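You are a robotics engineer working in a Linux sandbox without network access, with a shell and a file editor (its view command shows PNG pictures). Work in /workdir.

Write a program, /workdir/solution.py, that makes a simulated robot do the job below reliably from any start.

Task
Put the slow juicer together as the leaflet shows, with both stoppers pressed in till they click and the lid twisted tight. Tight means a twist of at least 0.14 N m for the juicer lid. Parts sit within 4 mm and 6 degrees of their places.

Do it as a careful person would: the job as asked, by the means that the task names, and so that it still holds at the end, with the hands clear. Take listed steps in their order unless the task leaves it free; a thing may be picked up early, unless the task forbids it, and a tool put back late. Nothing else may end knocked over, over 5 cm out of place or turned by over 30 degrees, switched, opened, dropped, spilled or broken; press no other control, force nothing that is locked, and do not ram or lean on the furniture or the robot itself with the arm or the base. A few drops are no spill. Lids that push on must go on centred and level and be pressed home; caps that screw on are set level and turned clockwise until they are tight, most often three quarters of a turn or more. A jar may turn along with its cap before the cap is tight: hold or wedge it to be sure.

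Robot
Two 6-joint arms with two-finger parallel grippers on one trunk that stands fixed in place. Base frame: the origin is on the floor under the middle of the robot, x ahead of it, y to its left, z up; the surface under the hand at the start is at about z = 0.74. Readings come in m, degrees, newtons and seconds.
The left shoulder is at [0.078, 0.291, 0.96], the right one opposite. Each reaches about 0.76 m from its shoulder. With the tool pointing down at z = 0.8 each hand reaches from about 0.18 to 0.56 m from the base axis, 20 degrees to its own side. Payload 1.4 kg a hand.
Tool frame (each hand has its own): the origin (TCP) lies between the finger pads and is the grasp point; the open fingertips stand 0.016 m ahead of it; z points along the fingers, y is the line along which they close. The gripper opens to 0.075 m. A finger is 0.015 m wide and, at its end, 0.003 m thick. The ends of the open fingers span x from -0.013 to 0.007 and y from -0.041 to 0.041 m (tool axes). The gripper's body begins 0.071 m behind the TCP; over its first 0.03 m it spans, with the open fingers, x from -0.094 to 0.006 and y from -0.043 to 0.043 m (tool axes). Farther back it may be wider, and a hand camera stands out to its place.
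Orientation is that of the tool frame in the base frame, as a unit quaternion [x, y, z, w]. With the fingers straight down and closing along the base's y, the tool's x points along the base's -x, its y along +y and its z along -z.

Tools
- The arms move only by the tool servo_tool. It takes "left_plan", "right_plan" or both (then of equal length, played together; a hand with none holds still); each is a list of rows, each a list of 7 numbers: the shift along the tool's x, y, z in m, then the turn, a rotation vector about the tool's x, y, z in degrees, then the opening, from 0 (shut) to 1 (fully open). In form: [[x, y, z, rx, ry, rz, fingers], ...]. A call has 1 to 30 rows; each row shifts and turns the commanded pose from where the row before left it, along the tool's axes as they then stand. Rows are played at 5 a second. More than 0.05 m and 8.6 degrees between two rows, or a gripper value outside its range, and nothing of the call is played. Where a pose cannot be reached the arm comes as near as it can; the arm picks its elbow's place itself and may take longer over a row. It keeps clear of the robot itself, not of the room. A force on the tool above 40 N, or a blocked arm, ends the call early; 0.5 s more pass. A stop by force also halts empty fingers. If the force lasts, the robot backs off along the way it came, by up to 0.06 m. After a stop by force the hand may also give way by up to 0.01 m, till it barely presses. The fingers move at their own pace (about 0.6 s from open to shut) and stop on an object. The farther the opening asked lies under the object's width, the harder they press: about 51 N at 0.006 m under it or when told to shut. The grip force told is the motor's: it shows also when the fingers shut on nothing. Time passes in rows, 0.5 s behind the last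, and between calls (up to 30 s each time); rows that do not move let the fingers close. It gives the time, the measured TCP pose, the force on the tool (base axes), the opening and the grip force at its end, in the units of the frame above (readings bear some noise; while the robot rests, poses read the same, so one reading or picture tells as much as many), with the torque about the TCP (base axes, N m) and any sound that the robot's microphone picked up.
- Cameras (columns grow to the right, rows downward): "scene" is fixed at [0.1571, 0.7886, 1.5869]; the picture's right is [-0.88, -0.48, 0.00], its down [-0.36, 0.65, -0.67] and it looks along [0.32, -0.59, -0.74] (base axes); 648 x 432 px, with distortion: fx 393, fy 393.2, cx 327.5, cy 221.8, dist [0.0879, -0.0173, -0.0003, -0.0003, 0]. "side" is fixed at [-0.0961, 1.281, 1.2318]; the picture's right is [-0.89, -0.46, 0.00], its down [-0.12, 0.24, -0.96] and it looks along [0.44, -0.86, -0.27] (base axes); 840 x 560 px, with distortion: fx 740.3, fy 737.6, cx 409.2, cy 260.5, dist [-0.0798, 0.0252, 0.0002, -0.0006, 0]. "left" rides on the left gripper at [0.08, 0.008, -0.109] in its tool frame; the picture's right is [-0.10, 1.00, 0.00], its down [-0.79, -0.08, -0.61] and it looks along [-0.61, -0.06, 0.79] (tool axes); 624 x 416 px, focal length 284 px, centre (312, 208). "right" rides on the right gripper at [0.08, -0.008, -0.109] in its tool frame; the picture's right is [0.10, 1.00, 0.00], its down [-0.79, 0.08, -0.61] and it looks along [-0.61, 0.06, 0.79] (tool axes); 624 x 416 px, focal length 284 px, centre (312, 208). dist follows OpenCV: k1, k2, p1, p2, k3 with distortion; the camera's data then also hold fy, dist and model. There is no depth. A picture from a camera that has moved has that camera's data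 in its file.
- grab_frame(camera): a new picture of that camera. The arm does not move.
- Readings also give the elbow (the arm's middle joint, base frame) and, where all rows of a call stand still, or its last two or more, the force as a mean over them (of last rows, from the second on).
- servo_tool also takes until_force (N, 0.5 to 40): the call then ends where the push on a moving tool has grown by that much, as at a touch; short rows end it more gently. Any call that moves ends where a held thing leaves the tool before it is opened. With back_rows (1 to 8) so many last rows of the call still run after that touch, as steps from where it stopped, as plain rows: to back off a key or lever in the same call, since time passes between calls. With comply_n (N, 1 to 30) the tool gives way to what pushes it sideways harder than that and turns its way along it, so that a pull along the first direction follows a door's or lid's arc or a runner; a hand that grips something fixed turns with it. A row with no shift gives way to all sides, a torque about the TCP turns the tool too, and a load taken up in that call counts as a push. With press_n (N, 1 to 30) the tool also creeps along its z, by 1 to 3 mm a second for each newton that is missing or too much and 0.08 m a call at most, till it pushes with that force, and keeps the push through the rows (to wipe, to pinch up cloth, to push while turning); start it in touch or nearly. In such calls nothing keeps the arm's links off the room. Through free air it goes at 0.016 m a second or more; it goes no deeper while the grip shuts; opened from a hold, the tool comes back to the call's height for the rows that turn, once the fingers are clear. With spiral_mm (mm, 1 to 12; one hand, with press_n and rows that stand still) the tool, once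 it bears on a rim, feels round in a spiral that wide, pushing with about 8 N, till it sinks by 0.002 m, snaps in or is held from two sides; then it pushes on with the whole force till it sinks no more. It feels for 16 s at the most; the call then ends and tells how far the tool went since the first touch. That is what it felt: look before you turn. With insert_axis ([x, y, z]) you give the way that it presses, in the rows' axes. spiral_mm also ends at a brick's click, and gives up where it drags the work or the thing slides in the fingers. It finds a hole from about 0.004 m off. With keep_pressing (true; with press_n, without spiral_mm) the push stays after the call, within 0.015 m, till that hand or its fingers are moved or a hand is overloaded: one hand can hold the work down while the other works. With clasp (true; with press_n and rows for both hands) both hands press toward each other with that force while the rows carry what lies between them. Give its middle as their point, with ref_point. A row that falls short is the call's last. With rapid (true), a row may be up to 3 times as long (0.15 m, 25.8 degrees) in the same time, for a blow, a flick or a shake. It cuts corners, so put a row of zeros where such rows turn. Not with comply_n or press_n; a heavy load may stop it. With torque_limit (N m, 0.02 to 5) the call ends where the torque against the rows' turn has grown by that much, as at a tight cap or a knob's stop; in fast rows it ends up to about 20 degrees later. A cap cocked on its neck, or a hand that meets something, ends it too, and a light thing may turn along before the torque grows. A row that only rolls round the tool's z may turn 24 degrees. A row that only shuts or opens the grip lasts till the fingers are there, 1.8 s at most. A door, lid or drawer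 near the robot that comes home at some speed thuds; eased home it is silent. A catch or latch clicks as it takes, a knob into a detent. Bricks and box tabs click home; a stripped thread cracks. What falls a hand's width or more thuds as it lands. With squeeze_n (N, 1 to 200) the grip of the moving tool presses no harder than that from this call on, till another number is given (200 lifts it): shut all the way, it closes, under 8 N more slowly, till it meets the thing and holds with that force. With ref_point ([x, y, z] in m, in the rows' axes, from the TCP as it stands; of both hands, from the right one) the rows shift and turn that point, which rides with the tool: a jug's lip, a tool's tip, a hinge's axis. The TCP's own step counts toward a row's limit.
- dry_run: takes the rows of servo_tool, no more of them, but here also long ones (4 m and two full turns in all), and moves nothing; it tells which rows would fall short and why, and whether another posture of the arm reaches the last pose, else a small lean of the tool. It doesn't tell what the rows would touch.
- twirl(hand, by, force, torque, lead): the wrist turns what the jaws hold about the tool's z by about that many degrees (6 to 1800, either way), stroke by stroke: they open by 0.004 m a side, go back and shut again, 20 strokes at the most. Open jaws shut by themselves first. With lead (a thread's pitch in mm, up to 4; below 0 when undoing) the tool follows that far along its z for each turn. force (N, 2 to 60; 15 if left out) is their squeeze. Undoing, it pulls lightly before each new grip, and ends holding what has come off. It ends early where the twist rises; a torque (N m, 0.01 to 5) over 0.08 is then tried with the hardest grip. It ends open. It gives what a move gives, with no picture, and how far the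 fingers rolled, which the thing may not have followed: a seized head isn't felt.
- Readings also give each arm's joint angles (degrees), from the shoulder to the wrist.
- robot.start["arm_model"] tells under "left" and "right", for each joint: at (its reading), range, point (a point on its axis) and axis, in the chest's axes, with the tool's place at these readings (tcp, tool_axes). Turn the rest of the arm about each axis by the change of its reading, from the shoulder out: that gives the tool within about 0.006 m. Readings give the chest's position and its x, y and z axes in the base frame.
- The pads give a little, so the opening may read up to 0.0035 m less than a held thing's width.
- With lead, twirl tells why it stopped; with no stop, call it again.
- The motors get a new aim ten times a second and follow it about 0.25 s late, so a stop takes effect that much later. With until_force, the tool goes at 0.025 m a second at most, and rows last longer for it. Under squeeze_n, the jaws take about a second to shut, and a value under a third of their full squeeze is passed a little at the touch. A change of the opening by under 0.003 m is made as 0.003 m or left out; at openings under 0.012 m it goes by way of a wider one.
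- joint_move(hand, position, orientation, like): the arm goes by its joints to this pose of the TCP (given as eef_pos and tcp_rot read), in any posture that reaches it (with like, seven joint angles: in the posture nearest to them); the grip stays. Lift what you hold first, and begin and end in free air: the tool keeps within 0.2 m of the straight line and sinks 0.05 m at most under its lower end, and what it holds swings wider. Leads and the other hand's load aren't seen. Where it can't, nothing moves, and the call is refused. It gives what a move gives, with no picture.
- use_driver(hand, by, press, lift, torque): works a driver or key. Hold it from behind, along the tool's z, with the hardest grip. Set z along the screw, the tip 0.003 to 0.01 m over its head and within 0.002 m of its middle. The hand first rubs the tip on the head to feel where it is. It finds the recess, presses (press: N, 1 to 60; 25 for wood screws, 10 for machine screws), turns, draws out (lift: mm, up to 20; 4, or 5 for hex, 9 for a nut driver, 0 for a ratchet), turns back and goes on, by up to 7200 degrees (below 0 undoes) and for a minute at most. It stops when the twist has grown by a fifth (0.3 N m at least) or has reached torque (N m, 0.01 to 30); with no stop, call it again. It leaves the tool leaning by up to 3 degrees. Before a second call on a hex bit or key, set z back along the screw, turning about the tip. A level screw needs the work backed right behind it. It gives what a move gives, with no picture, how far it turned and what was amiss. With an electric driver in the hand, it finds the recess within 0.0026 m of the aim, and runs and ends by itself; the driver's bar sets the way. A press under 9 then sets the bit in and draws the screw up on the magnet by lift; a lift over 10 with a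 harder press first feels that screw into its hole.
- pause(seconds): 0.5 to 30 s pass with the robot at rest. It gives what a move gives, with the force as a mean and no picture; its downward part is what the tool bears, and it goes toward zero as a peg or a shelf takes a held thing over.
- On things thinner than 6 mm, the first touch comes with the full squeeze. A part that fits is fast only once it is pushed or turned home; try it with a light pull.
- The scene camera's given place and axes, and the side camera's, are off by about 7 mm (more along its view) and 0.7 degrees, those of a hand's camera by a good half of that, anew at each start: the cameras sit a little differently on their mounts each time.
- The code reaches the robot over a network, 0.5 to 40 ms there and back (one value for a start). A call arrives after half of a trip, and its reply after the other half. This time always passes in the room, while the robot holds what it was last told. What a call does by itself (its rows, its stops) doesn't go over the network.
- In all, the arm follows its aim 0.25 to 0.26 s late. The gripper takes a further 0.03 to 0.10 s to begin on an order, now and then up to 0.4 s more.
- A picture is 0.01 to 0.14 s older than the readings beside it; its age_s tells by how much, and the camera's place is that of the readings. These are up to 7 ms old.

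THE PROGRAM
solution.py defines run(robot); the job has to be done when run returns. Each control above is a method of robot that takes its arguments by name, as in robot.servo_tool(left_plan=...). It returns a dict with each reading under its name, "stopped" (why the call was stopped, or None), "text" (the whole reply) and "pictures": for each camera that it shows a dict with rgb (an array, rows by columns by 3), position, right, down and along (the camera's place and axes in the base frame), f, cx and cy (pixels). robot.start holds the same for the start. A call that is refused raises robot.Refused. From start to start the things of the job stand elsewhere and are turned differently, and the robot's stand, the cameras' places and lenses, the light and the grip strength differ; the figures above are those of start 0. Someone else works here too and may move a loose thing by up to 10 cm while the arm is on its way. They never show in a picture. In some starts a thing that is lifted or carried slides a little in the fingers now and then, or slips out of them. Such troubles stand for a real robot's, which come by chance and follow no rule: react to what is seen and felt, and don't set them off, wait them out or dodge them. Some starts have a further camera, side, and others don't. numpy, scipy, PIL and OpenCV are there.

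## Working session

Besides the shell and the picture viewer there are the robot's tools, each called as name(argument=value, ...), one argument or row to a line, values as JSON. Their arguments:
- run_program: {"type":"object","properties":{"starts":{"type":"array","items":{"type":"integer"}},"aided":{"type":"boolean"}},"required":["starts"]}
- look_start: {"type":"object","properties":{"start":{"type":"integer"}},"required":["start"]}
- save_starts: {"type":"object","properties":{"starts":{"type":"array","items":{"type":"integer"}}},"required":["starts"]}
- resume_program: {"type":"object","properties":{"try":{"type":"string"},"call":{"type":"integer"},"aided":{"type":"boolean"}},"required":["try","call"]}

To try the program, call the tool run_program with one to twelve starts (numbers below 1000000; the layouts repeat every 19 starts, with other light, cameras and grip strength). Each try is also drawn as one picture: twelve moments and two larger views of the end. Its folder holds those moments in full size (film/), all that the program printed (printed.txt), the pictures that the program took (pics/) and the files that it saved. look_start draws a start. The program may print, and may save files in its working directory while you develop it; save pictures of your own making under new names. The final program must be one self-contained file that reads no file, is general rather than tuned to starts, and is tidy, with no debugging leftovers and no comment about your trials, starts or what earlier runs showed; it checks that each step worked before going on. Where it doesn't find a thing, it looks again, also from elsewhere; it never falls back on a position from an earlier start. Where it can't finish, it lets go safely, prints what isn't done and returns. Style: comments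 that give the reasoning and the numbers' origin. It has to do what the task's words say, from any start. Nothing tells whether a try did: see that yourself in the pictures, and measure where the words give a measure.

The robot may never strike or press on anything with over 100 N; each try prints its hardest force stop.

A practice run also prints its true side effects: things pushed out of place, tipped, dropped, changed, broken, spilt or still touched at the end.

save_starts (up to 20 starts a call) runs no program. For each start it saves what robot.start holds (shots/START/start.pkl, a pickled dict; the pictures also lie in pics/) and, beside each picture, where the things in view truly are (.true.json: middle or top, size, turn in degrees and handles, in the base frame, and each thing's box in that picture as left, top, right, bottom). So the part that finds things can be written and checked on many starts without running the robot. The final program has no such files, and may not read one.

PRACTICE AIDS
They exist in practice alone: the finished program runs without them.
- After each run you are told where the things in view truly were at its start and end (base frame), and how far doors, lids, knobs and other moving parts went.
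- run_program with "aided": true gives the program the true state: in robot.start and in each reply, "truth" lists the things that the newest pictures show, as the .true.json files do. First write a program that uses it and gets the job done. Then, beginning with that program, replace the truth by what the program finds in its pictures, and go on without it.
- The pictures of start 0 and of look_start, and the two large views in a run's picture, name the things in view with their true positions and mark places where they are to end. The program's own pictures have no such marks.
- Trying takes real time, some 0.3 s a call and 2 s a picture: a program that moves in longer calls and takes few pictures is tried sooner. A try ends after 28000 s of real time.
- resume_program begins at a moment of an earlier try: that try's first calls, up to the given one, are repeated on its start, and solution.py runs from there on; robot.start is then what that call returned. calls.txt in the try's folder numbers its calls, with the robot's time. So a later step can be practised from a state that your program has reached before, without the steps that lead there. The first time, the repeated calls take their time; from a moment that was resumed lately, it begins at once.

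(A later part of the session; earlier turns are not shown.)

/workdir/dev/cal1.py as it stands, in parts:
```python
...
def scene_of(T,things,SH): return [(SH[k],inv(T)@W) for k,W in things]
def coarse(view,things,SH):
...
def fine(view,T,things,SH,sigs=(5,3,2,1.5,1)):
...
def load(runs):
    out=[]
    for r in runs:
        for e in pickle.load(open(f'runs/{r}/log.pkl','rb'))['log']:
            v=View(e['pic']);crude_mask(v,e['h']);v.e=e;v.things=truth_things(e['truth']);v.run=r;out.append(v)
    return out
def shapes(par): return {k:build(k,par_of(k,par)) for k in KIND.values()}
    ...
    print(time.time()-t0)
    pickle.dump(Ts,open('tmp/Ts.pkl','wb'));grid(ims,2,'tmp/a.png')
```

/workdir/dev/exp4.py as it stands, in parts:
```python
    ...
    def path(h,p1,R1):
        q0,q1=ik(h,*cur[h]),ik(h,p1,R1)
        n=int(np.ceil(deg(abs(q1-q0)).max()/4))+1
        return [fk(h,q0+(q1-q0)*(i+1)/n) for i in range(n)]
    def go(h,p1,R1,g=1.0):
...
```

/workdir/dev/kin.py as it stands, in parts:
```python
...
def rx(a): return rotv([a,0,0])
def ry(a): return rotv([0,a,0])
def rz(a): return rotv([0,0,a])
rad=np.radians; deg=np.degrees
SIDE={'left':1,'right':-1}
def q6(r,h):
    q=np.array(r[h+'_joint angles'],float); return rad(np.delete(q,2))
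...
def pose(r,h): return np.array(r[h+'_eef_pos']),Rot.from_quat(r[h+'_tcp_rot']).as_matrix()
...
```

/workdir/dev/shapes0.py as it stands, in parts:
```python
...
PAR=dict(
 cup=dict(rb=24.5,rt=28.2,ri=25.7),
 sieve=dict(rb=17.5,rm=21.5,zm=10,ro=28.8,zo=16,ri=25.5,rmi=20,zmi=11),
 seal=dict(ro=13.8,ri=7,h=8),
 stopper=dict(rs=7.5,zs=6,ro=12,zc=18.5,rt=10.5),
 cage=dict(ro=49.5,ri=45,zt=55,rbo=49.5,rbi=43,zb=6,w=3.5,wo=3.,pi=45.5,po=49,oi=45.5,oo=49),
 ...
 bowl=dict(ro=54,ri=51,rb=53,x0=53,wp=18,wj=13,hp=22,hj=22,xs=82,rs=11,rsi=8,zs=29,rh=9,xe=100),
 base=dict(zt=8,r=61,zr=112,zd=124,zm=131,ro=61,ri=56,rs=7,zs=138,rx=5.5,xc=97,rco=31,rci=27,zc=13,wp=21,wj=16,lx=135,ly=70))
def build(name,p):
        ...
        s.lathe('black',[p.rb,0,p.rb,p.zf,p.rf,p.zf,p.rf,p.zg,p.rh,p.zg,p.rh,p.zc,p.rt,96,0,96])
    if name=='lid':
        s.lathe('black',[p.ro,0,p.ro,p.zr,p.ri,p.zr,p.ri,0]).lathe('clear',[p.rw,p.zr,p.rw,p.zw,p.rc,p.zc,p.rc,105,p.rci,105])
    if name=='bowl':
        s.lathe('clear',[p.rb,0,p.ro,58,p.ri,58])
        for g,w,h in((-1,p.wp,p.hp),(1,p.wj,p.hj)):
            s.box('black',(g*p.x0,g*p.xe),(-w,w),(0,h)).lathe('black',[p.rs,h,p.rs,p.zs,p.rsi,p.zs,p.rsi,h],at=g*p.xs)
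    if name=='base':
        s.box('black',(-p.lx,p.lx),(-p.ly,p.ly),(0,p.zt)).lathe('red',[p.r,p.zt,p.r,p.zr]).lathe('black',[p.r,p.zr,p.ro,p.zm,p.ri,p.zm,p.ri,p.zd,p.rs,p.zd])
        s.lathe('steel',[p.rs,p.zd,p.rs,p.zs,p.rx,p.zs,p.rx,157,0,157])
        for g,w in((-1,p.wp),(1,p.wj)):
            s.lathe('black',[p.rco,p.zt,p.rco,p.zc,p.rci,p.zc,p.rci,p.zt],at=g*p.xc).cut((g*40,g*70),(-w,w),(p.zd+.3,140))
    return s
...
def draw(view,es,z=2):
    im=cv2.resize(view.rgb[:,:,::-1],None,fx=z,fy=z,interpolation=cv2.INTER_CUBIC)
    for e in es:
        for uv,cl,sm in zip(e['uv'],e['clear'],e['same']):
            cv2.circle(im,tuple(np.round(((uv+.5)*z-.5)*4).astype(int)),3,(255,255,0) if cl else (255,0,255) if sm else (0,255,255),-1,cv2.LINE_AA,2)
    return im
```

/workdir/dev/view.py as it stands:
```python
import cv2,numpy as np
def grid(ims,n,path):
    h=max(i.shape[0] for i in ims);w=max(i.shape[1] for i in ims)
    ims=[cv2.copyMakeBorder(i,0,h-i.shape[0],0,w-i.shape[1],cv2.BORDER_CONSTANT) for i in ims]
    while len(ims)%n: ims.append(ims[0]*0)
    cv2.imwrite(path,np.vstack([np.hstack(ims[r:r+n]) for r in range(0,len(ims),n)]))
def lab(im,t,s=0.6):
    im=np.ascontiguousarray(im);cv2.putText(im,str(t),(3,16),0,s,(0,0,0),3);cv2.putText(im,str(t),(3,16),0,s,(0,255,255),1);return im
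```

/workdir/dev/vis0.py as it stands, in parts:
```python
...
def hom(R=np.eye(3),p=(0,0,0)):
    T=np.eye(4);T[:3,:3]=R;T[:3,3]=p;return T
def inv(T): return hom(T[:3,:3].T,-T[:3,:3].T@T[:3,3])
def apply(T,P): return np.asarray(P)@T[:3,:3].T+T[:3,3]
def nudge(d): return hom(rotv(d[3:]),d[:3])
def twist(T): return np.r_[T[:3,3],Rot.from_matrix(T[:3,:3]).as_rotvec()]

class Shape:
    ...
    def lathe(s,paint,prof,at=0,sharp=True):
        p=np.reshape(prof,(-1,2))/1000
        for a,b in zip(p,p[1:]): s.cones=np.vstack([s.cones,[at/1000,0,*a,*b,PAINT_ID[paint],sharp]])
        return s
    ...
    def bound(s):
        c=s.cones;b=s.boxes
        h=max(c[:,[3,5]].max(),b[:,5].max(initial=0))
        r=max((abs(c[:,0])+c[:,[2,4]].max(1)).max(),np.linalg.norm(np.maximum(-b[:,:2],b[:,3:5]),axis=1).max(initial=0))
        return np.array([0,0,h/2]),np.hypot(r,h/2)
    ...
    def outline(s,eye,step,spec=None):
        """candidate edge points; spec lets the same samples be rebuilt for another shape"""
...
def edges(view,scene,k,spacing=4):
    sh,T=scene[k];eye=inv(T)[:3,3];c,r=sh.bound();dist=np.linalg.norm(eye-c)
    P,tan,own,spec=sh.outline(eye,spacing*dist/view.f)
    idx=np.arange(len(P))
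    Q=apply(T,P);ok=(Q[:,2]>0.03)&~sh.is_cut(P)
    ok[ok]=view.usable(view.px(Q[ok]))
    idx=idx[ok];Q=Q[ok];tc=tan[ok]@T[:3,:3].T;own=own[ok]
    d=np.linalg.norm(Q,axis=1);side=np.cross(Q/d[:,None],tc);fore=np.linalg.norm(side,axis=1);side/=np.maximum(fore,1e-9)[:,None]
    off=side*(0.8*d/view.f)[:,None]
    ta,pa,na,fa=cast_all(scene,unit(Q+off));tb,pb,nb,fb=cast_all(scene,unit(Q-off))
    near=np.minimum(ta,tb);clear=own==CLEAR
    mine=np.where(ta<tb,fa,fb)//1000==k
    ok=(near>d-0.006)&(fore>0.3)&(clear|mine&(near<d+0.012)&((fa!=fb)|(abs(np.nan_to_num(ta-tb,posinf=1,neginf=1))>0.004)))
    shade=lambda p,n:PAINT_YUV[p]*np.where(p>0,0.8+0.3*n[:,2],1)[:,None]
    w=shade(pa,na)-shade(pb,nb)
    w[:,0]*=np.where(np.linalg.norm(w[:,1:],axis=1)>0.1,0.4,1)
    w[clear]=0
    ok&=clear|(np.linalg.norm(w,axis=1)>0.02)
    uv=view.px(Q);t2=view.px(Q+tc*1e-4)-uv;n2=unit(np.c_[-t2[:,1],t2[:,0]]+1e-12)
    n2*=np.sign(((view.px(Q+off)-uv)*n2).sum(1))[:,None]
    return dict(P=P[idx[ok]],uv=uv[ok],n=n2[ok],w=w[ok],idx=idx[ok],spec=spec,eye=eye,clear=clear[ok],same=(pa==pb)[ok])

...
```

run_program(
  starts=[2,5,4,8],
  aided=true,
)

```text
start 2: the program ran to its end; ended at 172 s after 92 calls; force stops 0; side effects: none; picture: runs/006_start2/film.png
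truly, at the start (base frame, m): juicer base middle [0.427, -0.013, 0.818], turned 178.0 degrees; juice cup middle [0.338, -0.319, 0.783], turned -7.0 degrees; pulp cup middle [0.233, 0.068, 0.783], turned -161.0 degrees; cup sieve middle [0.394, -0.155, 0.752], turned 126.0 degrees; juicer bowl middle [0.57, 0.186, 0.769], turned 164.0 degrees; shaft seal middle [0.232, -0.115, 0.744], turned 64.0 degrees; wiper cage middle [0.371, 0.178, 0.773], turned -109.0 degrees; juicing screen middle [0.257, 0.319, 0.779], turned 79.0 degrees; auger middle [0.222, -0.224, 0.784], turned -154.0 degrees; hopper middle [0.415, -0.494, 0.762], turned 29.0 degrees; pusher middle [0.529, -0.512, 0.788], turned 108.0 degrees; spout stopper middle [0.289, -0.456, 0.75], turned 8.0 degrees; spout stopper middle [0.24, -0.374, 0.75], turned 159.0 degrees; juicer lid middle [0.456, -0.285, 0.792], turned -169.0 degrees; juicer leaflet middle [0.71, -0.307, 0.873], turned -91.0 degrees
truly, at the end (base frame, m): juicer base middle [0.427, -0.013, 0.818], turned 178.0 degrees; juice cup middle [0.338, -0.319, 0.783], turned -7.0 degrees; pulp cup middle [0.233, 0.068, 0.783], turned -161.0 degrees; cup sieve middle [0.394, -0.155, 0.752], turned 126.0 degrees; juicer bowl middle [0.57, 0.186, 0.769], turned 164.0 degrees; shaft seal middle [0.232, -0.115, 0.744], turned 64.0 degrees; wiper cage middle [0.371, 0.178, 0.773], turned -109.0 degrees; juicing screen middle [0.257, 0.319, 0.779], turned 79.0 degrees; auger middle [0.222, -0.224, 0.784], turned -154.0 degrees; hopper middle [0.415, -0.494, 0.762], turned 29.0 degrees; pusher middle [0.529, -0.512, 0.788], turned 108.0 degrees; spout stopper middle [0.289, -0.456, 0.75], turned 8.0 degrees; spout stopper middle [0.24, -0.374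, 0.75], turned 159.0 degrees; juicer lid middle [0.456, -0.285, 0.792], turned -169.0 degrees
STOP None ['left hand out of reach, approached as far as the arm can']
off 0.054833019249353736
STOP None ['right hand out of reach, approached as far as the arm can']
off 0.027522717889045794
STOP None ['left hand out of reach, approached as far as the arm can']
off 0.010850806421644415
STOP None ['right hand out of reach, approached as far as the arm can']
off 0.011578428218026873
44

start 5: the program ran to its end; ended at 191 s after 99 calls; force stops 0; side effects: none; picture: runs/006_start5/film.png
truly, at the start (base frame, m): juicer base middle [0.49, 0.11, 0.818], turned 1.0 degrees; juice cup middle [0.311, -0.396, 0.783], turned 150.0 degrees; pulp cup middle [0.204, 0.214, 0.783], turned -94.0 degrees; cup sieve middle [0.27, 0.073, 0.752], turned -157.0 degrees; juicer bowl middle [0.554, 0.325, 0.769], turned 171.0 degrees; shaft seal middle [0.2, -0.026, 0.744], turned 122.0 degrees; wiper cage middle [0.304, 0.252, 0.773], turned -89.0 degrees; juicing screen middle [0.242, 0.396, 0.779], turned -152.0 degrees; auger middle [0.274, -0.27, 0.784], turned 81.0 degrees; hopper middle [0.512, -0.36, 0.762], turned -1.0 degrees; pusher middle [0.53, -0.256, 0.788], turned 153.0 degrees; spout stopper middle [0.314, 0.161, 0.75], turned -65.0 degrees; spout stopper middle [0.401, 0.002, 0.75], turned 139.0 degrees; juicer lid middle [0.453, -0.114, 0.792], turned -4.0 degrees
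truly, at the end (base frame, m): juicer base middle [0.49, 0.11, 0.818], turned 1.0 degrees; juice cup middle [0.311, -0.396, 0.783], turned 150.0 degrees; pulp cup middle [0.204, 0.214, 0.783], turned -94.0 degrees; cup sieve middle [0.27, 0.073, 0.752], turned -157.0 degrees; juicer bowl middle [0.554, 0.325, 0.769], turned 171.0 degrees; shaft seal middle [0.2, -0.026, 0.744], turned 122.0 degrees; wiper cage middle [0.304, 0.252, 0.773], turned -89.0 degrees; juicing screen middle [0.242, 0.396, 0.779], turned -152.0 degrees; auger middle [0.274, -0.27, 0.784], turned 81.0 degrees; hopper middle [0.512, -0.36, 0.762], turned -1.0 degrees; pusher middle [0.53, -0.256, 0.788], turned 153.0 degrees; spout stopper middle [0.314, 0.161, 0.75], turned -65.0 degrees; spout stopper middle [0.401, 0.002, 0.75], turned 139.0 degrees; juicer lid middle [0.453, -0.114, 0.792], turned -4.0 degrees
STOP None ['left hand out of reach, approached as far as the arm can']
off 0.05305864679767098
STOP None ['right hand out of reach, approached as far as the arm can']
off 0.02143315189140415
off 0.006609645494310639
STOP None ['left hand out of reach, approached as far as the arm can']
off 0.011832582135780884
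off 0.006229195886781198
STOP None ['right hand out of reach, approached as far as the arm can']
off 0.009866103587536462
47

start 4: the program ran to its end; ended at 171 s after 96 calls; force stops 0; side effects: none; picture: runs/006_start4/film.png
truly, at the start (base frame, m): juicer base middle [0.497, 0.002, 0.818], turned -98.0 degrees; juice cup middle [0.268, -0.164, 0.783], turned -89.0 degrees; pulp cup middle [0.318, 0.107, 0.783], turned 165.0 degrees; cup sieve middle [0.341, -0.293, 0.752], turned -97.0 degrees; juicer bowl middle [0.554, 0.313, 0.769], turned -12.0 degrees; shaft seal middle [0.315, -0.086, 0.744], turned 168.0 degrees; wiper cage middle [0.353, 0.253, 0.773], turned -81.0 degrees; juicing screen middle [0.342, 0.417, 0.779], turned 113.0 degrees; auger middle [0.495, -0.375, 0.784], turned -95.0 degrees; hopper middle [0.27, -0.387, 0.762], turned -87.0 degrees; pusher middle [0.289, -0.016, 0.788], turned 177.0 degrees; spout stopper middle [0.371, -0.071, 0.75], turned 48.0 degrees; spout stopper middle [0.367, -0.119, 0.75], turned -19.0 degrees; juicer lid middle [0.512, -0.252, 0.792], turned 100.0 degrees
truly, at the end (base frame, m): juicer base middle [0.497, 0.002, 0.818], turned -98.0 degrees; juice cup middle [0.268, -0.164, 0.783], turned -89.0 degrees; pulp cup middle [0.318, 0.107, 0.783], turned 165.0 degrees; cup sieve middle [0.341, -0.293, 0.752], turned -97.0 degrees; juicer bowl middle [0.554, 0.313, 0.769], turned -12.0 degrees; shaft seal middle [0.315, -0.086, 0.744], turned 168.0 degrees; wiper cage middle [0.353, 0.253, 0.773], turned -81.0 degrees; juicing screen middle [0.342, 0.417, 0.779], turned 113.0 degrees; auger middle [0.495, -0.375, 0.784], turned -95.0 degrees; hopper middle [0.27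, -0.387, 0.762], turned -87.0 degrees; pusher middle [0.289, -0.016, 0.788], turned 177.0 degrees; spout stopper middle [0.371, -0.071, 0.75], turned 48.0 degrees; spout stopper middle [0.367, -0.119, 0.75], turned -19.0 degrees; juicer lid middle [0.512, -0.252, 0.792], turned 100.0 degrees
STOP None ['left hand out of reach, approached as far as the arm can']
off 0.08305829278284019
STOP None ['right hand out of reach, approached as far as the arm can']
off 0.029769951293208363
STOP None ['left hand out of reach, approached as far as the arm can']
off 0.008233468284993837
STOP None ['right hand out of reach, approached as far as the arm can']
off 0.011842719282326965
46

start 8: the program ran to its end; ended at 196 s after 94 calls; force stops 0; side effects: none; picture: runs/006_start8/film.png
truly, at the start (base frame, m): juicer base middle [0.456, 0.019, 0.818], turned -65.0 degrees; juice cup middle [0.344, -0.51, 0.783], turned 75.0 degrees; pulp cup middle [0.259, 0.089, 0.783], turned -17.0 degrees; cup sieve middle [0.255, -0.06, 0.752], turned -23.0 degrees; juicer bowl middle [0.59, 0.328, 0.769], turned -89.0 degrees; shaft seal middle [0.216, 0.021, 0.744], turned 12.0 degrees; wiper cage middle [0.252, 0.265, 0.773], turned 131.0 degrees; juicing screen middle [0.421, 0.32, 0.779], turned 70.0 degrees; auger middle [0.394, -0.393, 0.784], turned -71.0 degrees; hopper middle [0.521, -0.418, 0.762], turned -48.0 degrees; pusher middle [0.249, -0.227, 0.788], turned -7.0 degrees; spout stopper middle [0.184, -0.056, 0.75], turned -20.0 degrees; spout stopper middle [0.225, -0.409, 0.75], turned -111.0 degrees; juicer lid middle [0.414, -0.248, 0.792], turned 77.0 degrees
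truly, at the end (base frame, m): juicer base middle [0.456, 0.019, 0.818], turned -65.0 degrees; juice cup middle [0.344, -0.51, 0.783], turned 75.0 degrees; pulp cup middle [0.259, 0.089, 0.783], turned -17.0 degrees; cup sieve middle [0.255, -0.06, 0.752], turned -23.0 degrees; juicer bowl middle [0.59, 0.328, 0.769], turned -89.0 degrees; shaft seal middle [0.216, 0.021, 0.744], turned 12.0 degrees; wiper cage middle [0.252, 0.265, 0.773], turned 131.0 degrees; juicing screen middle [0.421, 0.32, 0.779], turned 70.0 degrees; auger middle [0.394, -0.393, 0.784], turned -71.0 degrees; hopper middle [0.521, -0.418, 0.762], turned -48.0 degrees; pusher middle [0.249, -0.227, 0.788], turned -7.0 degrees; spout stopper middle [0.184, -0.056, 0.75], turned -20.0 degrees; spout stopper middle [0.225, -0.409, 0.75], turned -111.0 degrees; juicer lid middle [0.414, -0.248, 0.792], turned 77.0 degrees
STOP None ['left hand out of reach, approached as far as the arm can']
off 0.07405646494398713
STOP None ['right hand out of reach, approached as far as the arm can']
off 0.03191206668330962
STOP None ['left hand out of reach, approached as far as the arm can']
off 0.00900499861188217
STOP None ['right hand out of reach, approached as far as the arm can']
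off 0.007846018098373297
45
```

```bash
cd /workdir && python3 - <<'E'
import re
s=open('dev/vis0.py').read()
s=s.replace("""    ok=(near>d-0.006)&(fore>0.3)&(clear|mine&(near<d+0.012)&((fa!=fb)|(abs(np.nan_to_num(ta-tb,posinf=1,neginf=1))>0.004)))""",
"""    far=np.maximum(ta,tb)
    ok=(far>d-0.003)&(fore>0.3)&np.where(clear,near>d-0.003,mine&(abs(near-d)<0.015)&((fa!=fb)|(far>near+0.004)))
    ok&=(near>d-0.005)|(abs(tan[idx,2])>0.1)""")
open('dev/vis0.py','w').write(s)
s=open('dev/shapes0.py').read()
s=s.replace("base=dict(zt=8,r=61,","base=dict(zt=6,rbot=64,yo=0,r=61,").replace("lathe('red',[p.r,p.zt,p.r,p.zr])","lathe('red',[p.rbot,p.zt,p.r,p.zr])").replace("(-p.ly,p.ly)","(-p.ly+p.yo,p.ly+p.yo)").replace("zc=13,","zc=12,").replace("xc=97,rco=31,rci=27","xc=97,rco=30,rci=27")
open('dev/shapes0.py','w').write(s)
E
cat > dev/cal2.py <<'E'
from cal1 import *
import copy,json
RUNS=['004_start0','004_start3','006_start2','006_start5','006_start4','006_start8']
def ba(V,par,objs,sigs,freeze=()):
    names=[(k,n) for k in par for n in par[k] if (k,n) not in freeze];ni={x:i for i,x in enumerate(names)}
    oi={};n=len(names)
    for r in objs:
        for k in range(len(objs[r])): oi[r,k]=n;n+=3
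    H=np.zeros((n,n));b=np.zeros(n);SH=shapes(par);back=[];tot=0;cnt=0
    SHd={}
    for kind in SH:
        pk='cup' if kind=='glass' else kind
        SHd[kind]=[(ni[pk,nm],build(kind,{**par[pk],nm:par[pk][nm]+0.01})) for nm in par[pk] if (pk,nm) in ni]
    for v in V:
        things=objs[v.run]
        v.Tt,E,v.H=fine(v,v.Tt,things,SH,sigs)
        v.q=np.concatenate([e['wt'][~e['same']&~e['clear']] for e in E]).mean() if E else 0
        if v.q<0.35: continue
        Js=[];Jc=[];ws=[];rs=[]
        for e in E:
            kind,W=things[e['k']];T=inv(v.Tt)@W;Q=apply(T,e['P']);nn=e['n']
            dist=np.linalg.norm(Q,axis=1).mean()
            if dist>0.4: continue
            g=np.c_[nn*v.f/Q[:,2:],-(nn*Q[:,:2]).sum(1)*v.f/Q[:,2]**2];go=g@T[:3,:3]
            J=np.zeros((len(Q),n))
            P0=SH[kind].outline(e['eye'],1,e['spec'])[0][e['idx']]
            for j,sh in SHd[kind]:
                J[:,j]=((sh.outline(e['eye'],1,e['spec'])[0][e['idx']]-P0)*go).sum(1)/0.01
            gw=go@W[:3,:3].T;o=oi[v.run,e['k']]
            J[:,o:o+2]=gw[:,:2]/1000;J[:,o+2]=np.cross(e['P'],go)[:,2]*rad(1)
            Js.append(J);Jc.append(-np.c_[g,np.cross(Q,g)]);ws.append(e['wt']*np.where(e['clear']|e['same'],0.3,1));rs.append(((e['tgt']-e['uv'])*nn).sum(1))
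        if not Js: continue
        J,Jc,w,r=np.vstack(Js),np.vstack(Jc),np.concatenate(ws),np.concatenate(rs)
        A=Jc.T@(Jc*w[:,None])+np.eye(6)*1e3;B=Jc.T@(J*w[:,None]);c=Jc.T@(w*r)
        H+=J.T@(J*w[:,None])-B.T@np.linalg.solve(A,B);b+=J.T@(w*r)-B.T@np.linalg.solve(A,c);back.append((v,A,B,c))
        tot+=(w*r*r).sum();cnt+=w.sum()
    H[np.arange(len(names)),np.arange(len(names))]+=1
    for (r,k),o in oi.items():
        W=objs[r][k][1];W0=OBJ0[r][k][1];wt=np.array([300,300,30.])*(0.01 if objs[r][k][0]=='base' else 1)
        H[o:o+3,o:o+3]+=np.diag(wt);b[o:o+3]+=wt*np.r_[(W0-W)[:2,3]*1000,deg(twist(inv(W)@W0)[5])]
    d=np.linalg.solve(H,b)
    for (k,nm),i in ni.items(): par[k][nm]=round(par[k][nm]+float(np.clip(1.5*d[i],-2,2)),2)
    for (r,k),o in oi.items():
        kind,W=objs[r][k];W=W@hom(rz(rad(d[o+2])));W[:2,3]+=d[o:o+2]/1000;objs[r][k]=(kind,W)
    for v,A,B,c in back: v.Tt=v.Tt@nudge(np.linalg.solve(A,c-B@d))
    print('rms',np.sqrt(tot/cnt),'w',cnt,'views',len(back),flush=True)
if __name__=='__main__':
    V=load(RUNS);OBJ0={v.run:v.things for v in V};objs=copy.deepcopy(OBJ0);par=copy.deepcopy(PAR)
    if os.path.exists('tmp/ba.pkl'):
        Ts,par0,objs=pickle.load(open('tmp/ba.pkl','rb'))[:3]
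        for k in par: par[k].update({a:b for a,b in par0[k].items() if a in par[k]})
        for v,T in zip(V,Ts): v.Tt=T
        exec(sys.argv[2] if len(sys.argv)>2 else '')
    else:
        SH=shapes(par)
        for v in V:
            T=coarse(v,v.things,SH);v.Tt=fine(v,v.T if T is None else T,v.things,SH,(5,3))[0];v.__dict__.pop('gx',0);v.__dict__.pop('gy',0)
    for s in eval(sys.argv[1]): ba(V,par,objs,(s,))
    pickle.dump(([v.Tt for v in V],par,objs,[(v.H,v.q) for v in V]),open('tmp/ba.pkl','wb'))
    for k in par: print(k,' '.join(f'{a}={b}' for a,b in par[k].items()))
    for r in objs:
        for (k,W),(_,W0) in zip(objs[r],OBJ0[r]):
            if k in('base','bowl','auger','glass'): print(r,k,np.round(twist(inv(W0)@W)[[0,1,5]]*[1000,1000,57],1),end=' ')
        print()
E
time python3 -W ignore dev/cal2.py "(3,2.5,2,2,1.5,1.5,1.2,1)"
```

```text
rms 1.3575261962151182 w 73577.55489445373 views 250
rms 0.9544324804625178 w 77039.83789495856 views 250
rms 0.7189174999893649 w 77962.40249639217 views 250
rms 0.6882233481800348 w 78031.55624677375 views 250
rms 0.5929767340338807 w 75069.72285529393 views 249
rms 0.5796640244806642 w 75028.11944751214 views 250
rms 0.5142993617341771 w 72607.98978302893 views 250
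rms 0.46614311921703083 w 69848.83176966116 views 249
cup rb=24.98 rt=28.35 ri=25.3
sieve rb=18.25 rm=20.57 zm=13.73 ro=28.84 zo=13.87 ri=25.15 rmi=20.48 zmi=13.89
seal ro=13.9 ri=7.68 h=7.29
stopper rs=6.4 zs=6.26 ro=11.5 zc=18.32 rt=10.65
cage ro=49.27 ri=45.29 zt=53.01 rbo=49.38 rbi=44.27 zb=7.76 w=3.94 wo=3.78 pi=45.19 po=48.33 oi=45.27 oo=48.2
screen ro=43.01 ri=39.27 zr=63.85 rm=42.92 rb=29.47 zb=5.02 rb2=29.38 rh=16.0
auger rb=20.82 zb=0.06 rs=8.79 zs=67.93 zc=85.84 rt=7.0
hopper ro=42.29 ri=38.57 zr=33.25 rn=25.03 zn=15.39 rb=24.97 rh=19.0
pusher rb=16.59 zf=52.09 zg=55.55 rf=21.86 rh=11.78 zc=91.16 rt=8.87
lid ro=57.96 ri=54.09 zr=12.67 rw=50.66 zw=39.74 rc=21.18 zc=57.81 rci=17.97
bowl ro=54.01 ri=51.2 rb=53.73 x0=52.93 wp=16.66 wj=11.62 hp=18.91 hj=18.87 xs=79.85 rs=11.91 rsi=8.08 zs=27.28 rh=9.0 xe=99.43
base zt=9.85 rbot=59.57 yo=-0.07 r=59.7 zr=116.22 zd=125.17 zm=131.87 ro=59.78 ri=53.33 rs=6.92 zs=135.21 rx=5.16 xc=98.61 rco=31.38 rci=27.36 zc=15.86 wp=21.0 wj=16.0 lx=133.64 ly=68.54
004_start0 base [ 0.4  0.8 -0.5] 004_start0 glass [-0. -0.  0.] 004_start0 bowl [-0.1 -0.   0.1] 004_start0 auger [-0.1  0.1 -0. ] 
004_start3 base [-0.3 -1.1 -0.2] 004_start3 glass [-0. -0. -0.] 004_start3 bowl [-0.   0.  -0.1] 004_start3 auger [-0.1  0.   0. ] 
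006_start2 base [ 0.1 -0.3 -0.7] 006_start2 glass [-0.1  0.  -0. ] 006_start2 bowl [-0.  -0.1 -0.1] 006_start2 auger [-0. -0.  0.] 
006_start5 base [-0.2  0.2 -0.4] 006_start5 glass [-0. -0.  0.] 006_start5 bowl [ 0. -0. -0.] 006_start5 auger [-0.  0.  0.] 
006_start4 base [-0.1  0.2  0.7] 006_start4 glass [-0.1  0.1  0. ] 006_start4 bowl [-0.   0.1  0. ] 006_start4 auger [0.1 0.  0. ] 
006_start8 base [0.3 0.2 0.3] 006_start8 glass [-0.1  0.1  0. ] 006_start8 bowl [-0.   0.  -0.3] 006_start8 auger [-0.   0.1  0. ] 
real	3m9.220s
user	5m16.729s
sys	0m4.122s
```

```bash
cd /workdir && cat > dev/cal3.py <<'E'
from cal2 import *
V=load(RUNS);Ts,par,objs,_=pickle.load(open('tmp/ba.pkl','rb'));SH=shapes(par)
ims=[]
for kind,el in eval(sys.argv[1]):
    best=None
    for v,T in zip(V,Ts):
        for k,(kd,W) in enumerate(objs[v.run]):
            if kd!=kind: continue
            c,r=SH[kd].bound();Q=apply(inv(T)@W,c);uv=v.px(Q);d=np.linalg.norm(Q)
            e=deg(np.arcsin((T[2,3]-W[2,3]-c[2])/d))
            if Q[2]>0 and 30<uv[1]<150 and 200<uv[0]<420:
                s=d+abs(e-el)*0.004
                if best is None or s<best[0]: best=(s,v,T,k,uv,r*v.f/Q[2]*(0.8 if kind=='base' else 1.05))
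    _,v,T,k,uv,r=best;z=235/r
    im=draw(v,[edges(v,scene_of(T,objs[v.run],SH),k,max(2,9/z))],z)
    ims.append(cv2.getRectSubPix(im,(470,470),tuple(map(float,(uv+.5)*z)))[::-1,::-1])
grid(ims,4,'tmp/a.png')
E
python3 -W ignore dev/cal3.py "[('base',45),('base',20),('bowl',45),('lid',30),('sieve',30),('stopper',25),('seal',50),('auger',30),('hopper',25),('pusher',30),('screen',30),('glass',35)]"
```

```text
(no output)
```

View /workdir/tmp/a.png

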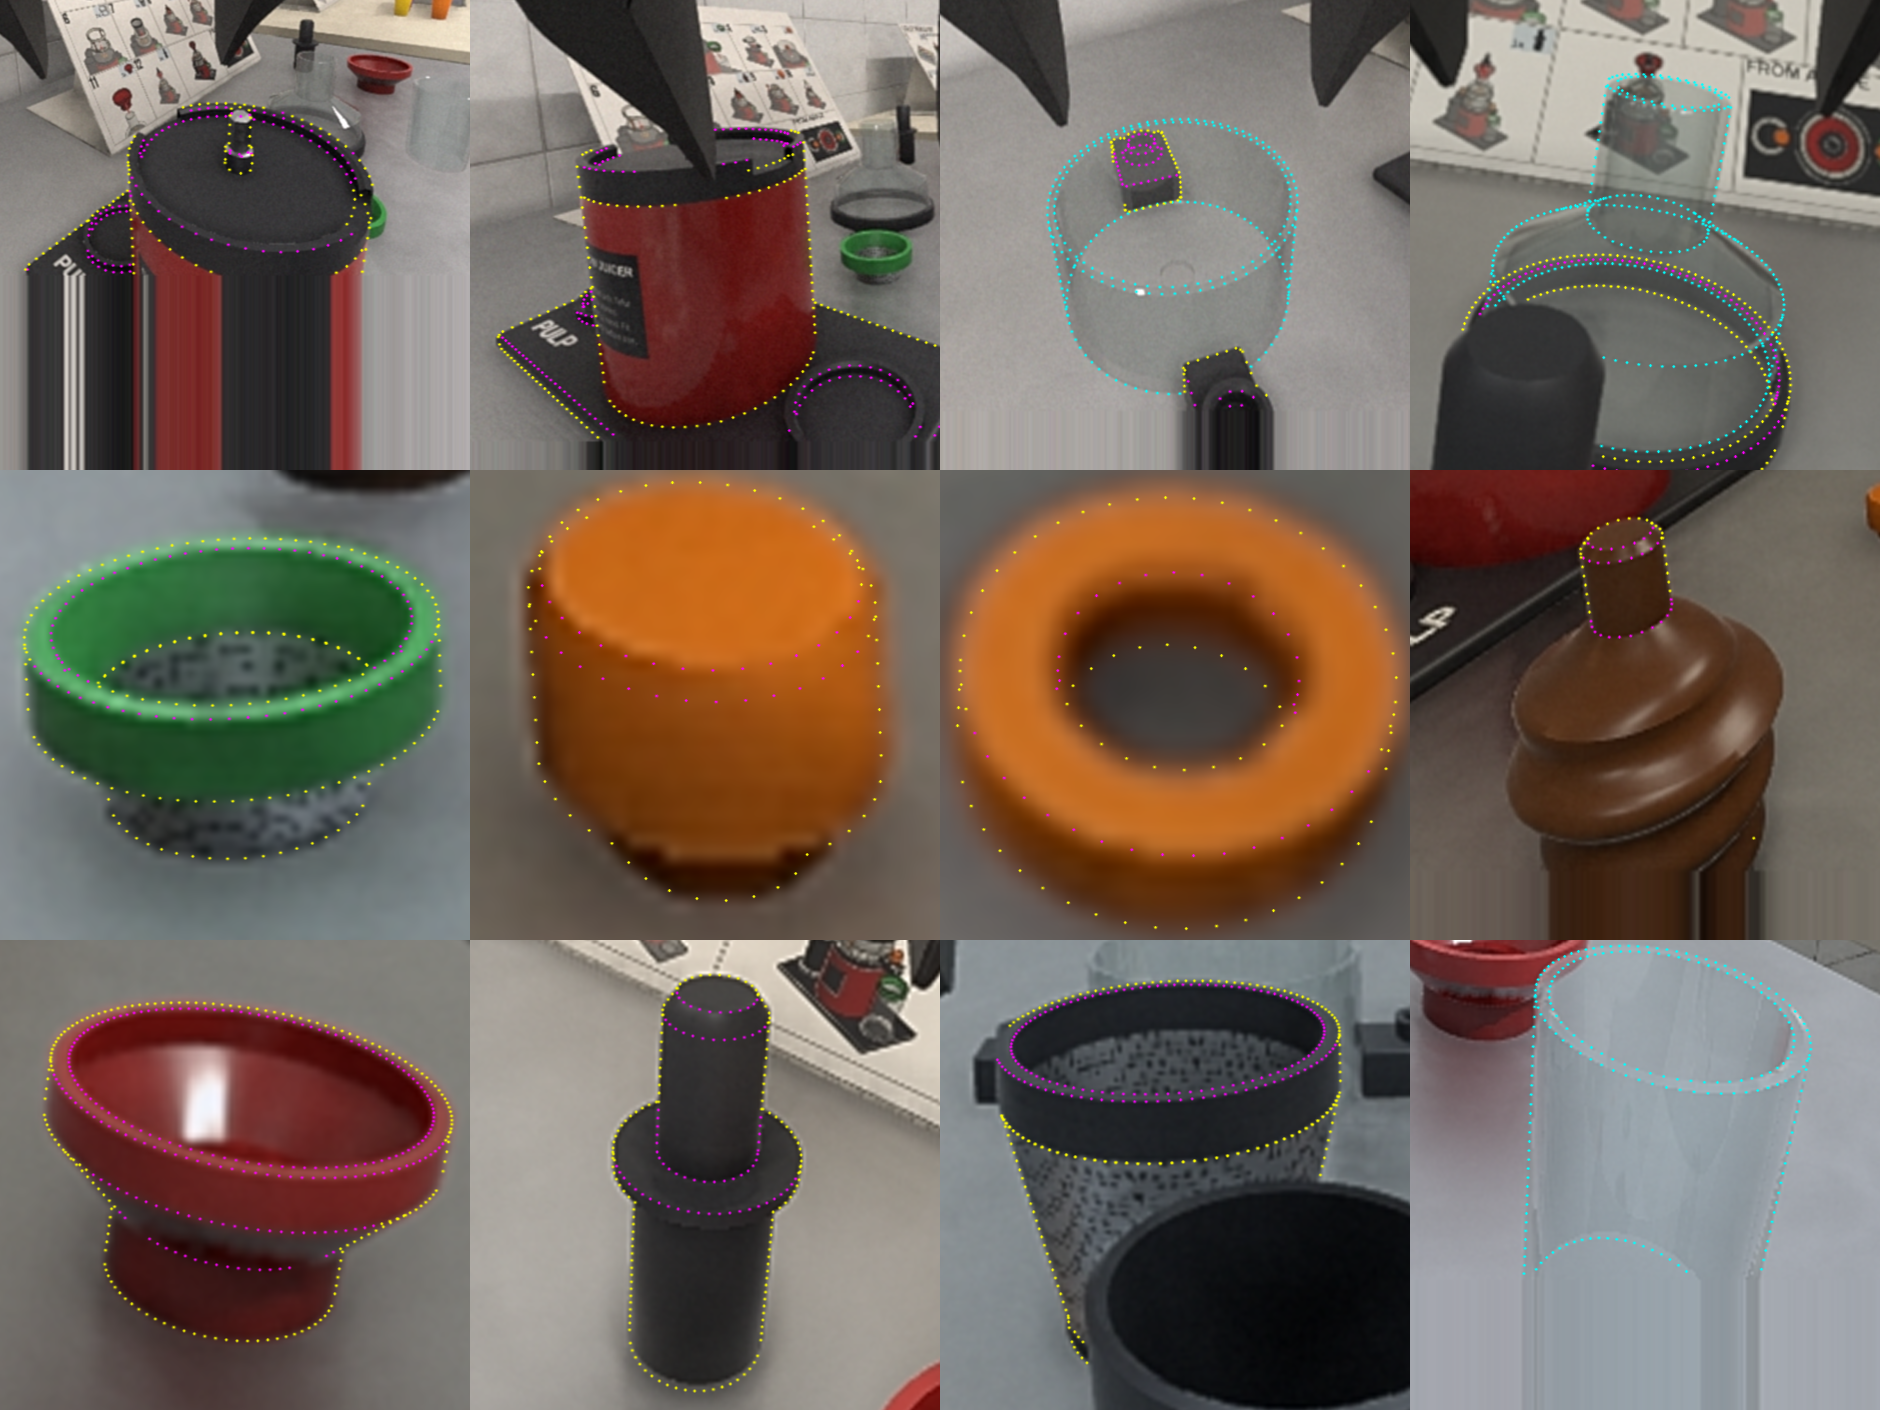

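```bash
cd /workdir && cat > dev/cal4.py <<'E'
from cal2 import *
np.set_printoptions(precision=1,suppress=True,linewidth=200)
Ts,par,objs,HQ=pickle.load(open('tmp/ba.pkl','rb'))
D={};i=0
for r in RUNS:
    for e in pickle.load(open(f'runs/{r}/log.pkl','rb'))['log']:
        c=e['pic'];Tr=hom(Rot.from_matrix(np.c_[c['right'],c['down'],c['along']]).as_matrix(),c['position'])
        p,R=pose(e['r'],e['h'])
        D.setdefault((r,e['h']),[]).append(dict(q=q6(e['r'],e['h']),Tr=Tr,Tt=Ts[i],H=HQ[i][0],ql=HQ[i][1],tcp=hom(R,p),F=e['r'][e['h']+'_wrist_force']));i+=1
pickle.dump(D,open('tmp/kin.pkl','wb'))
E
python3 -W ignore dev/cal4.py; cat > dev/cal5.py <<'E'
import sys;sys.path.insert(0,'dev')
from vis0 import *
import pickle
np.set_printoptions(precision=1,suppress=True,linewidth=200)
D=pickle.load(open('tmp/kin.pkl','rb'))
def frames(h,q):
    s=SIDE[h];A=[];P=[];M=[]
    p=np.array([0.06,0.3*s,0.96]);A.append([0,0,-s]);P.append(p)
    R=rz(-s*q[0]); p=p+R@[0.02,0,0];A.append(R[:,1]);P.append(p)
    R=R@ry(q[1]);M.append(p+R@[0,0,0.13]); p=p+R@[0,0,0.264];A.append(R[:,1]);P.append(p)
    R=R@ry(q[2]);M.append(p+R@[-0.05,0,0.12]); p=p+R@[-0.06,0,0.245];A.append(R[:,1]);P.append(p)
    R=R@ry(q[3]);M.append(p+R@[0,0,0.06]); p=p+R@[0,0,0.074];A.append(-s*R[:,0]);P.append(p)
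    R=R@rx(-s*(q[4]-np.pi/2));A.append(-s*R[:,2]);P.append(p);R=R@rz(-s*q[5]);M.append(p+R@[0.01,0,0.07])
    return np.array(A,float),np.array(P),np.array(M)
def gravity(h,q):
    A,P,M=frames(h,q);m=[1.4,0.98,0.47,1.0];first=[0,0,1,2,3,3]
    return np.array([sum(np.cross(M[k]-P[j],[0,0,-9.81*m[k]])@A[j] for k in range(first[j],4)) for j in range(6)])
def jac(h,d):
    A,P,_=frames(h,d['q']);T=d['Tr'];R=T[:3,:3]
    return np.vstack([(np.cross(A,T[:3,3]-P)@R).T,(A@R).T])
def model(h,d,prev,opts):
    J=jac(h,d);cols=[J];pri=[rad(3)]*6
    cols.append(np.eye(6));pri+=[0.003]*3+[rad(0.4)]*3
    g=gravity(h,d['q'])
    if 'flex' in opts: cols.append((J*g)[:,1:]);pri+=[rad(.5),rad(.5),rad(2),rad(2),rad(2)]
    if 'back' in opts: cols.append(J*np.sign(d['q']-prev['q']));pri+=[rad(0.5)]*6
    if 'gs' in opts: cols.append((J*np.tanh(g/0.1))[:,1:]);pri+=[rad(0.5)]*5
    if 'lin' in opts: cols.append(J*(d['q']-rad([0,30,90,50,90,0])));pri+=[0.02]*6
    if 'sin' in opts:
        cols+= [J*np.sin(d['q']),J*np.cos(d['q'])];pri+=[rad(0.7)]*12
    if 'base' in opts:
        T=d['Tr'];R=T[:3,:3];o=T[:3,3]-[0.06,0.3*SIDE[h],0.96]
        cols.append(np.block([[R.T,(np.cross(np.eye(3),o)@R).T],[np.zeros((3,3)),R.T]]));pri+=[0.002]*3+[rad(.3)]*3
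    return np.hstack(cols),np.array(pri)
if __name__=='__main__':
  for opts in eval(sys.argv[1]):
    print('==',opts);allr=[]
    for (r,h),L in D.items():
        rows_=[]
        for i,d in enumerate(L):
            C=np.linalg.inv(d['H']/4+np.eye(6))
            if d['ql']<0.42 or np.sqrt(np.diag(C)[3:]).max()>rad(0.4) or i==0 or r<'006' and 'back' in opts: continue
            A,pri=model(h,d,L[i-1],opts);W=np.linalg.inv(C+np.diag([0.0005**2]*3+[rad(.2)**2]*3))
            rows_.append((A,twist(inv(d['Tr'])@d['Tt']),W,d))
        if len(rows_)<8: continue
        N=sum(A.T@W@A for A,y,W,d in rows_)+np.diag(1/pri**2);b=sum(A.T@W@y for A,y,W,d in rows_);x=np.linalg.solve(N,b)
        res=[]
        for A,y,W,d in rows_:
            e=y-A@np.linalg.solve(N-A.T@W@A,b-A.T@W@y)
            X=inv(d['tcp'])@d['Tr'];e=twist(X@nudge(e)@inv(X));res.append(e*np.r_[[1000]*3,[57.3]*3])
        allr+=res
        if len(sys.argv)>2: print(r[-6:],h[0],len(res),'dq',deg(x[:6]),'m',x[6:9]*1000,deg(x[9:12]),deg(x[12:]),'LOO',np.sqrt((np.array(res)**2).mean(0)))
    with np.printoptions(precision=2): print('LOO rms at tcp',np.sqrt((np.array(allr)**2).mean(0)))
E
python3 -W ignore dev/cal5.py "[[]]" v;  python3 -W ignore dev/cal5.py "[['flex'],['back'],['gs'],['lin'],['sin'],['base'],['flex','back'],['flex','back','gs'],['flex','back','lin'],['flex','back','sin'],['flex','back','base']]"
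```

```text
== []
start0 l 21 dq [ 0.7  0.4 -0.   1.   1.8 -0.1] m [ 1.6  5.8 -3.8] [0.2 0.3 0.2] [] LOO [2.  3.5 2.2 0.4 0.3 0.3]
start0 r 12 dq [-0.   1.6 -1.3  1.9  1.3 -5. ] m [-2.4 -1.3 10.8] [0.  0.2 0.2] [] LOO [3.4 3.6 2.5 0.5 0.5 0.3]
start3 l 20 dq [-0.2  0.7 -0.4  1.1 -0.2  1.2] m [-1.5  3.   0.4] [-0.4 -0.   0.1] [] LOO [2.6 2.4 2.3 0.3 0.5 0.2]
start3 r 13 dq [-0.4  2.3 -2.9  4.8  0.5  2.2] m [-6.5  2.3  5.4] [0.3 0.3 0.6] [] LOO [4.6 7.1 3.8 0.4 0.3 0.3]
start2 l 16 dq [-0.2  1.1 -0.1  0.7  1.2  1.2] m [ 3.   5.5 -3.1] [ 0.2 -0.8 -0.8] [] LOO [3.4 2.8 1.5 0.3 0.3 0.3]
start2 r 22 dq [-0.2  0.7 -0.1  0.1  0.1  1.2] m [-0.2  0.8  4. ] [-0.   0.2  0.2] [] LOO [1.3 1.9 1.2 0.4 0.3 0.2]
start5 l 23 dq [ 0.  -0.1  0.7 -0.9  0.4  0.6] m [1.3 2.  2.6] [-0.1 -0.1 -0.1] [] LOO [1.1 0.7 0.8 0.3 0.4 0.2]
start5 r 21 dq [-0.4  1.3 -0.8  1.8  0.1 -3.3] m [-3.8  3.1  0.6] [0.5 0.1 0.2] [] LOO [3.3 3.5 2.4 0.4 0.5 0.2]
start4 l 16 dq [ 0.3 -0.5  1.6 -2.   0.5  2.5] m [-2.   5.4 -0.4] [ 0.1 -0.1 -0. ] [] LOO [1.4 1.4 1.3 0.3 0.3 0.2]
start4 r 24 dq [ 0.1 -0.7  2.  -2.8  0.3  1.8] m [-0.6  2.4  7.1] [-0.  -0.5 -0.3] [] LOO [1.4 1.2 1.6 0.4 0.3 0.3]
start8 l 18 dq [-0.1  0.6 -0.2  0.9  1.9  4.5] m [ 2.5 -0.6 -1.6] [ 0.9 -0.5 -0.7] [] LOO [3.9 3.4 2.  0.4 0.6 0.5]
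start8 r 19 dq [ 1.   0.  -0.1 -0.2  2.  -2.8] m [-4.3 -4.3 -7.4] [0.2 0.  0.2] [] LOO [1.7 1.4 1.3 0.5 0.5 0.2]
LOO rms at tcp [2.59 2.95 1.97 0.38 0.41 0.28]
== ['flex']
LOO rms at tcp [2.31 2.94 1.66 0.38 0.48 0.26]
== ['back']
LOO rms at tcp [2.23 2.03 1.54 0.38 0.44 0.3 ]
== ['gs']
LOO rms at tcp [2.55 2.93 1.93 0.39 0.41 0.28]
== ['lin']
LOO rms at tcp [1.99 1.37 1.68 0.38 0.51 0.47]
== ['sin']
LOO rms at tcp [1.92 1.47 1.63 0.38 0.5  0.48]
== ['base']
LOO rms at tcp [1.47 1.02 1.03 0.23 0.29 0.19]
== ['flex', 'back']
LOO rms at tcp [2.04 2.02 1.27 0.39 0.48 0.29]
== ['flex', 'back', 'gs']
LOO rms at tcp [2.06 2.05 1.28 0.4  0.48 0.29]
== ['flex', 'back', 'lin']
LOO rms at tcp [1.74 1.25 1.25 0.37 0.46 0.39]
== ['flex', 'back', 'sin']
LOO rms at tcp [1.69 1.27 1.25 0.37 0.46 0.41]
== ['flex', 'back', 'base']
LOO rms at tcp [0.61 0.7  0.57 0.17 0.22 0.16]
```

```bash
cd /workdir && sed -i 's/pri+=\[0.002\]\*3+\[rad(.3)\]\*3/pri+=[0.01]*3+[rad(.3)]*3/' dev/cal5.py && python3 - <<'E'
s=open('/workdir/dev/cal5.py').read()
s=s.replace("deg(x[12:]),'LOO'","'fl',np.round(deg(x[12:17])*10).astype(int),'bk',np.round(deg(x[17:23])*100).astype(int),'b',x[-6:-3]*1000,deg(x[-3:]),'LOO'").replace("r<'006' and 'back' in opts","r<'006'").replace("linewidth=200","linewidth=300")
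open('/workdir/dev/cal5.py','w').write(s)
E
python3 -W ignore dev/cal5.py "[['flex','back','base']]" v;  python3 -W ignore dev/cal5.py "[['flex','base'],['back','base'],['flex','back','base','gs'],['flex','back','base','lin'],['flex','back','base','sin']]"
```

```text
== ['flex', 'back', 'base']
start2 l 16 dq [0.3 0.2 0.2 2.3 0.4 1.8] m [ 2.1  2.5 -2.2] [-0.2 -0.2 -0.3] fl [0 0 4 8 0] bk [-10  -7  -3  -3  -7  -6] b [ 9.4  2.2 -3.4] [ 0.1 -0.7 -0. ] LOO [0.8 0.7 0.7 0.2 0.2 0.2]
start2 r 22 dq [-0.1  0.3 -0.   0.7 -0.3  1.3] m [-0.7  0.1  4.6] [-0.2 -0.   0.1] fl [ 0  0  2 -1  0] bk [ 0 -4  0 -6 -4 -4] b [ 3.6 -0.4 -2.6] [-0.2 -0.8 -0. ] LOO [0.4 0.6 0.5 0.1 0.2 0.1]
start5 l 23 dq [-0.2  0.3 -0.7 -0.6  0.   0.6] m [1.7 1.2 3.6] [-0.1 -0.1 -0.2] fl [0 2 2 4 0] bk [-8 -2  2 -5 -3 -3] b [-1.9 -0.1 -0.7] [ 0.2 -0.7  0. ] LOO [0.6 0.6 0.5 0.2 0.2 0.1]
start5 r 21 dq [-0.   0.8 -0.4  2.5 -0.2 -2.8] m [-4.7  0.3 -1.4] [0.2 0.1 0.2] fl [0 0 4 3 0] bk [-5  1  3 -2 -2 -4] b [ 8.9  1.8 -3.2] [-0.1 -1.1 -0. ] LOO [0.6 0.8 0.5 0.2 0.2 0.1]
start4 l 16 dq [ 0.1  0.2  0.1 -1.9 -0.   2.4] m [-1.7  3.9  1.9] [0.1 0.  0.1] fl [ 0  1  2 16  0] bk [-4 -8 -7 -7 -9 -8] b [-4.3  1.3  2.6] [ 0.1 -0.4 -0. ] LOO [0.5 0.8 0.7 0.2 0.2 0.2]
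start4 r 24 dq [-0.3 -0.2  0.8 -1.7 -0.1  1.6] m [-1.2  0.7  9.2] [ 0.  -0.4 -0.2] fl [ 1 -1  3  3  0] bk [ -4  -3   0  -4  -7 -11] b [-4.9  0.6 -2.2] [-0.2 -0.8 -0. ] LOO [0.5 0.8 0.6 0.2 0.2 0.1]
start8 l 18 dq [ 0.2 -0.7 -0.3  2.4  1.2  4.8] m [ 1.1  0.6 -1.9] [ 0.3  0.1 -0.1] fl [1 2 3 7 0] bk [-10  -2   1   2  -9 -17] b [11.   0.7 -4.9] [ 0.1 -0.6 -0. ] LOO [0.7 0.7 0.4 0.2 0.3 0.2]
start8 r 19 dq [ 0.6  0.1 -0.1 -0.5  2.  -3.1] m [-4.8 -4.6 -6.9] [0.  0.1 0.3] fl [1 1 5 1 0] bk [-5 -4  1 -3 -8 -7] b [0.1 3.1 0.7] [ 0.  -0.9  0. ] LOO [0.5 0.5 0.6 0.1 0.2 0.1]
LOO rms at tcp [0.59 0.71 0.57 0.17 0.22 0.15]
== ['flex', 'base']
LOO rms at tcp [0.61 0.75 0.57 0.19 0.23 0.18]
== ['back', 'base']
LOO rms at tcp [0.69 0.79 0.61 0.19 0.23 0.16]
== ['flex', 'back', 'base', 'gs']
LOO rms at tcp [0.6  0.71 0.57 0.17 0.21 0.15]
== ['flex', 'back', 'base', 'lin']
LOO rms at tcp [0.63 0.7  0.57 0.17 0.21 0.16]
== ['flex', 'back', 'base', 'sin']
LOO rms at tcp [0.62 0.72 0.55 0.17 0.21 0.17]
```

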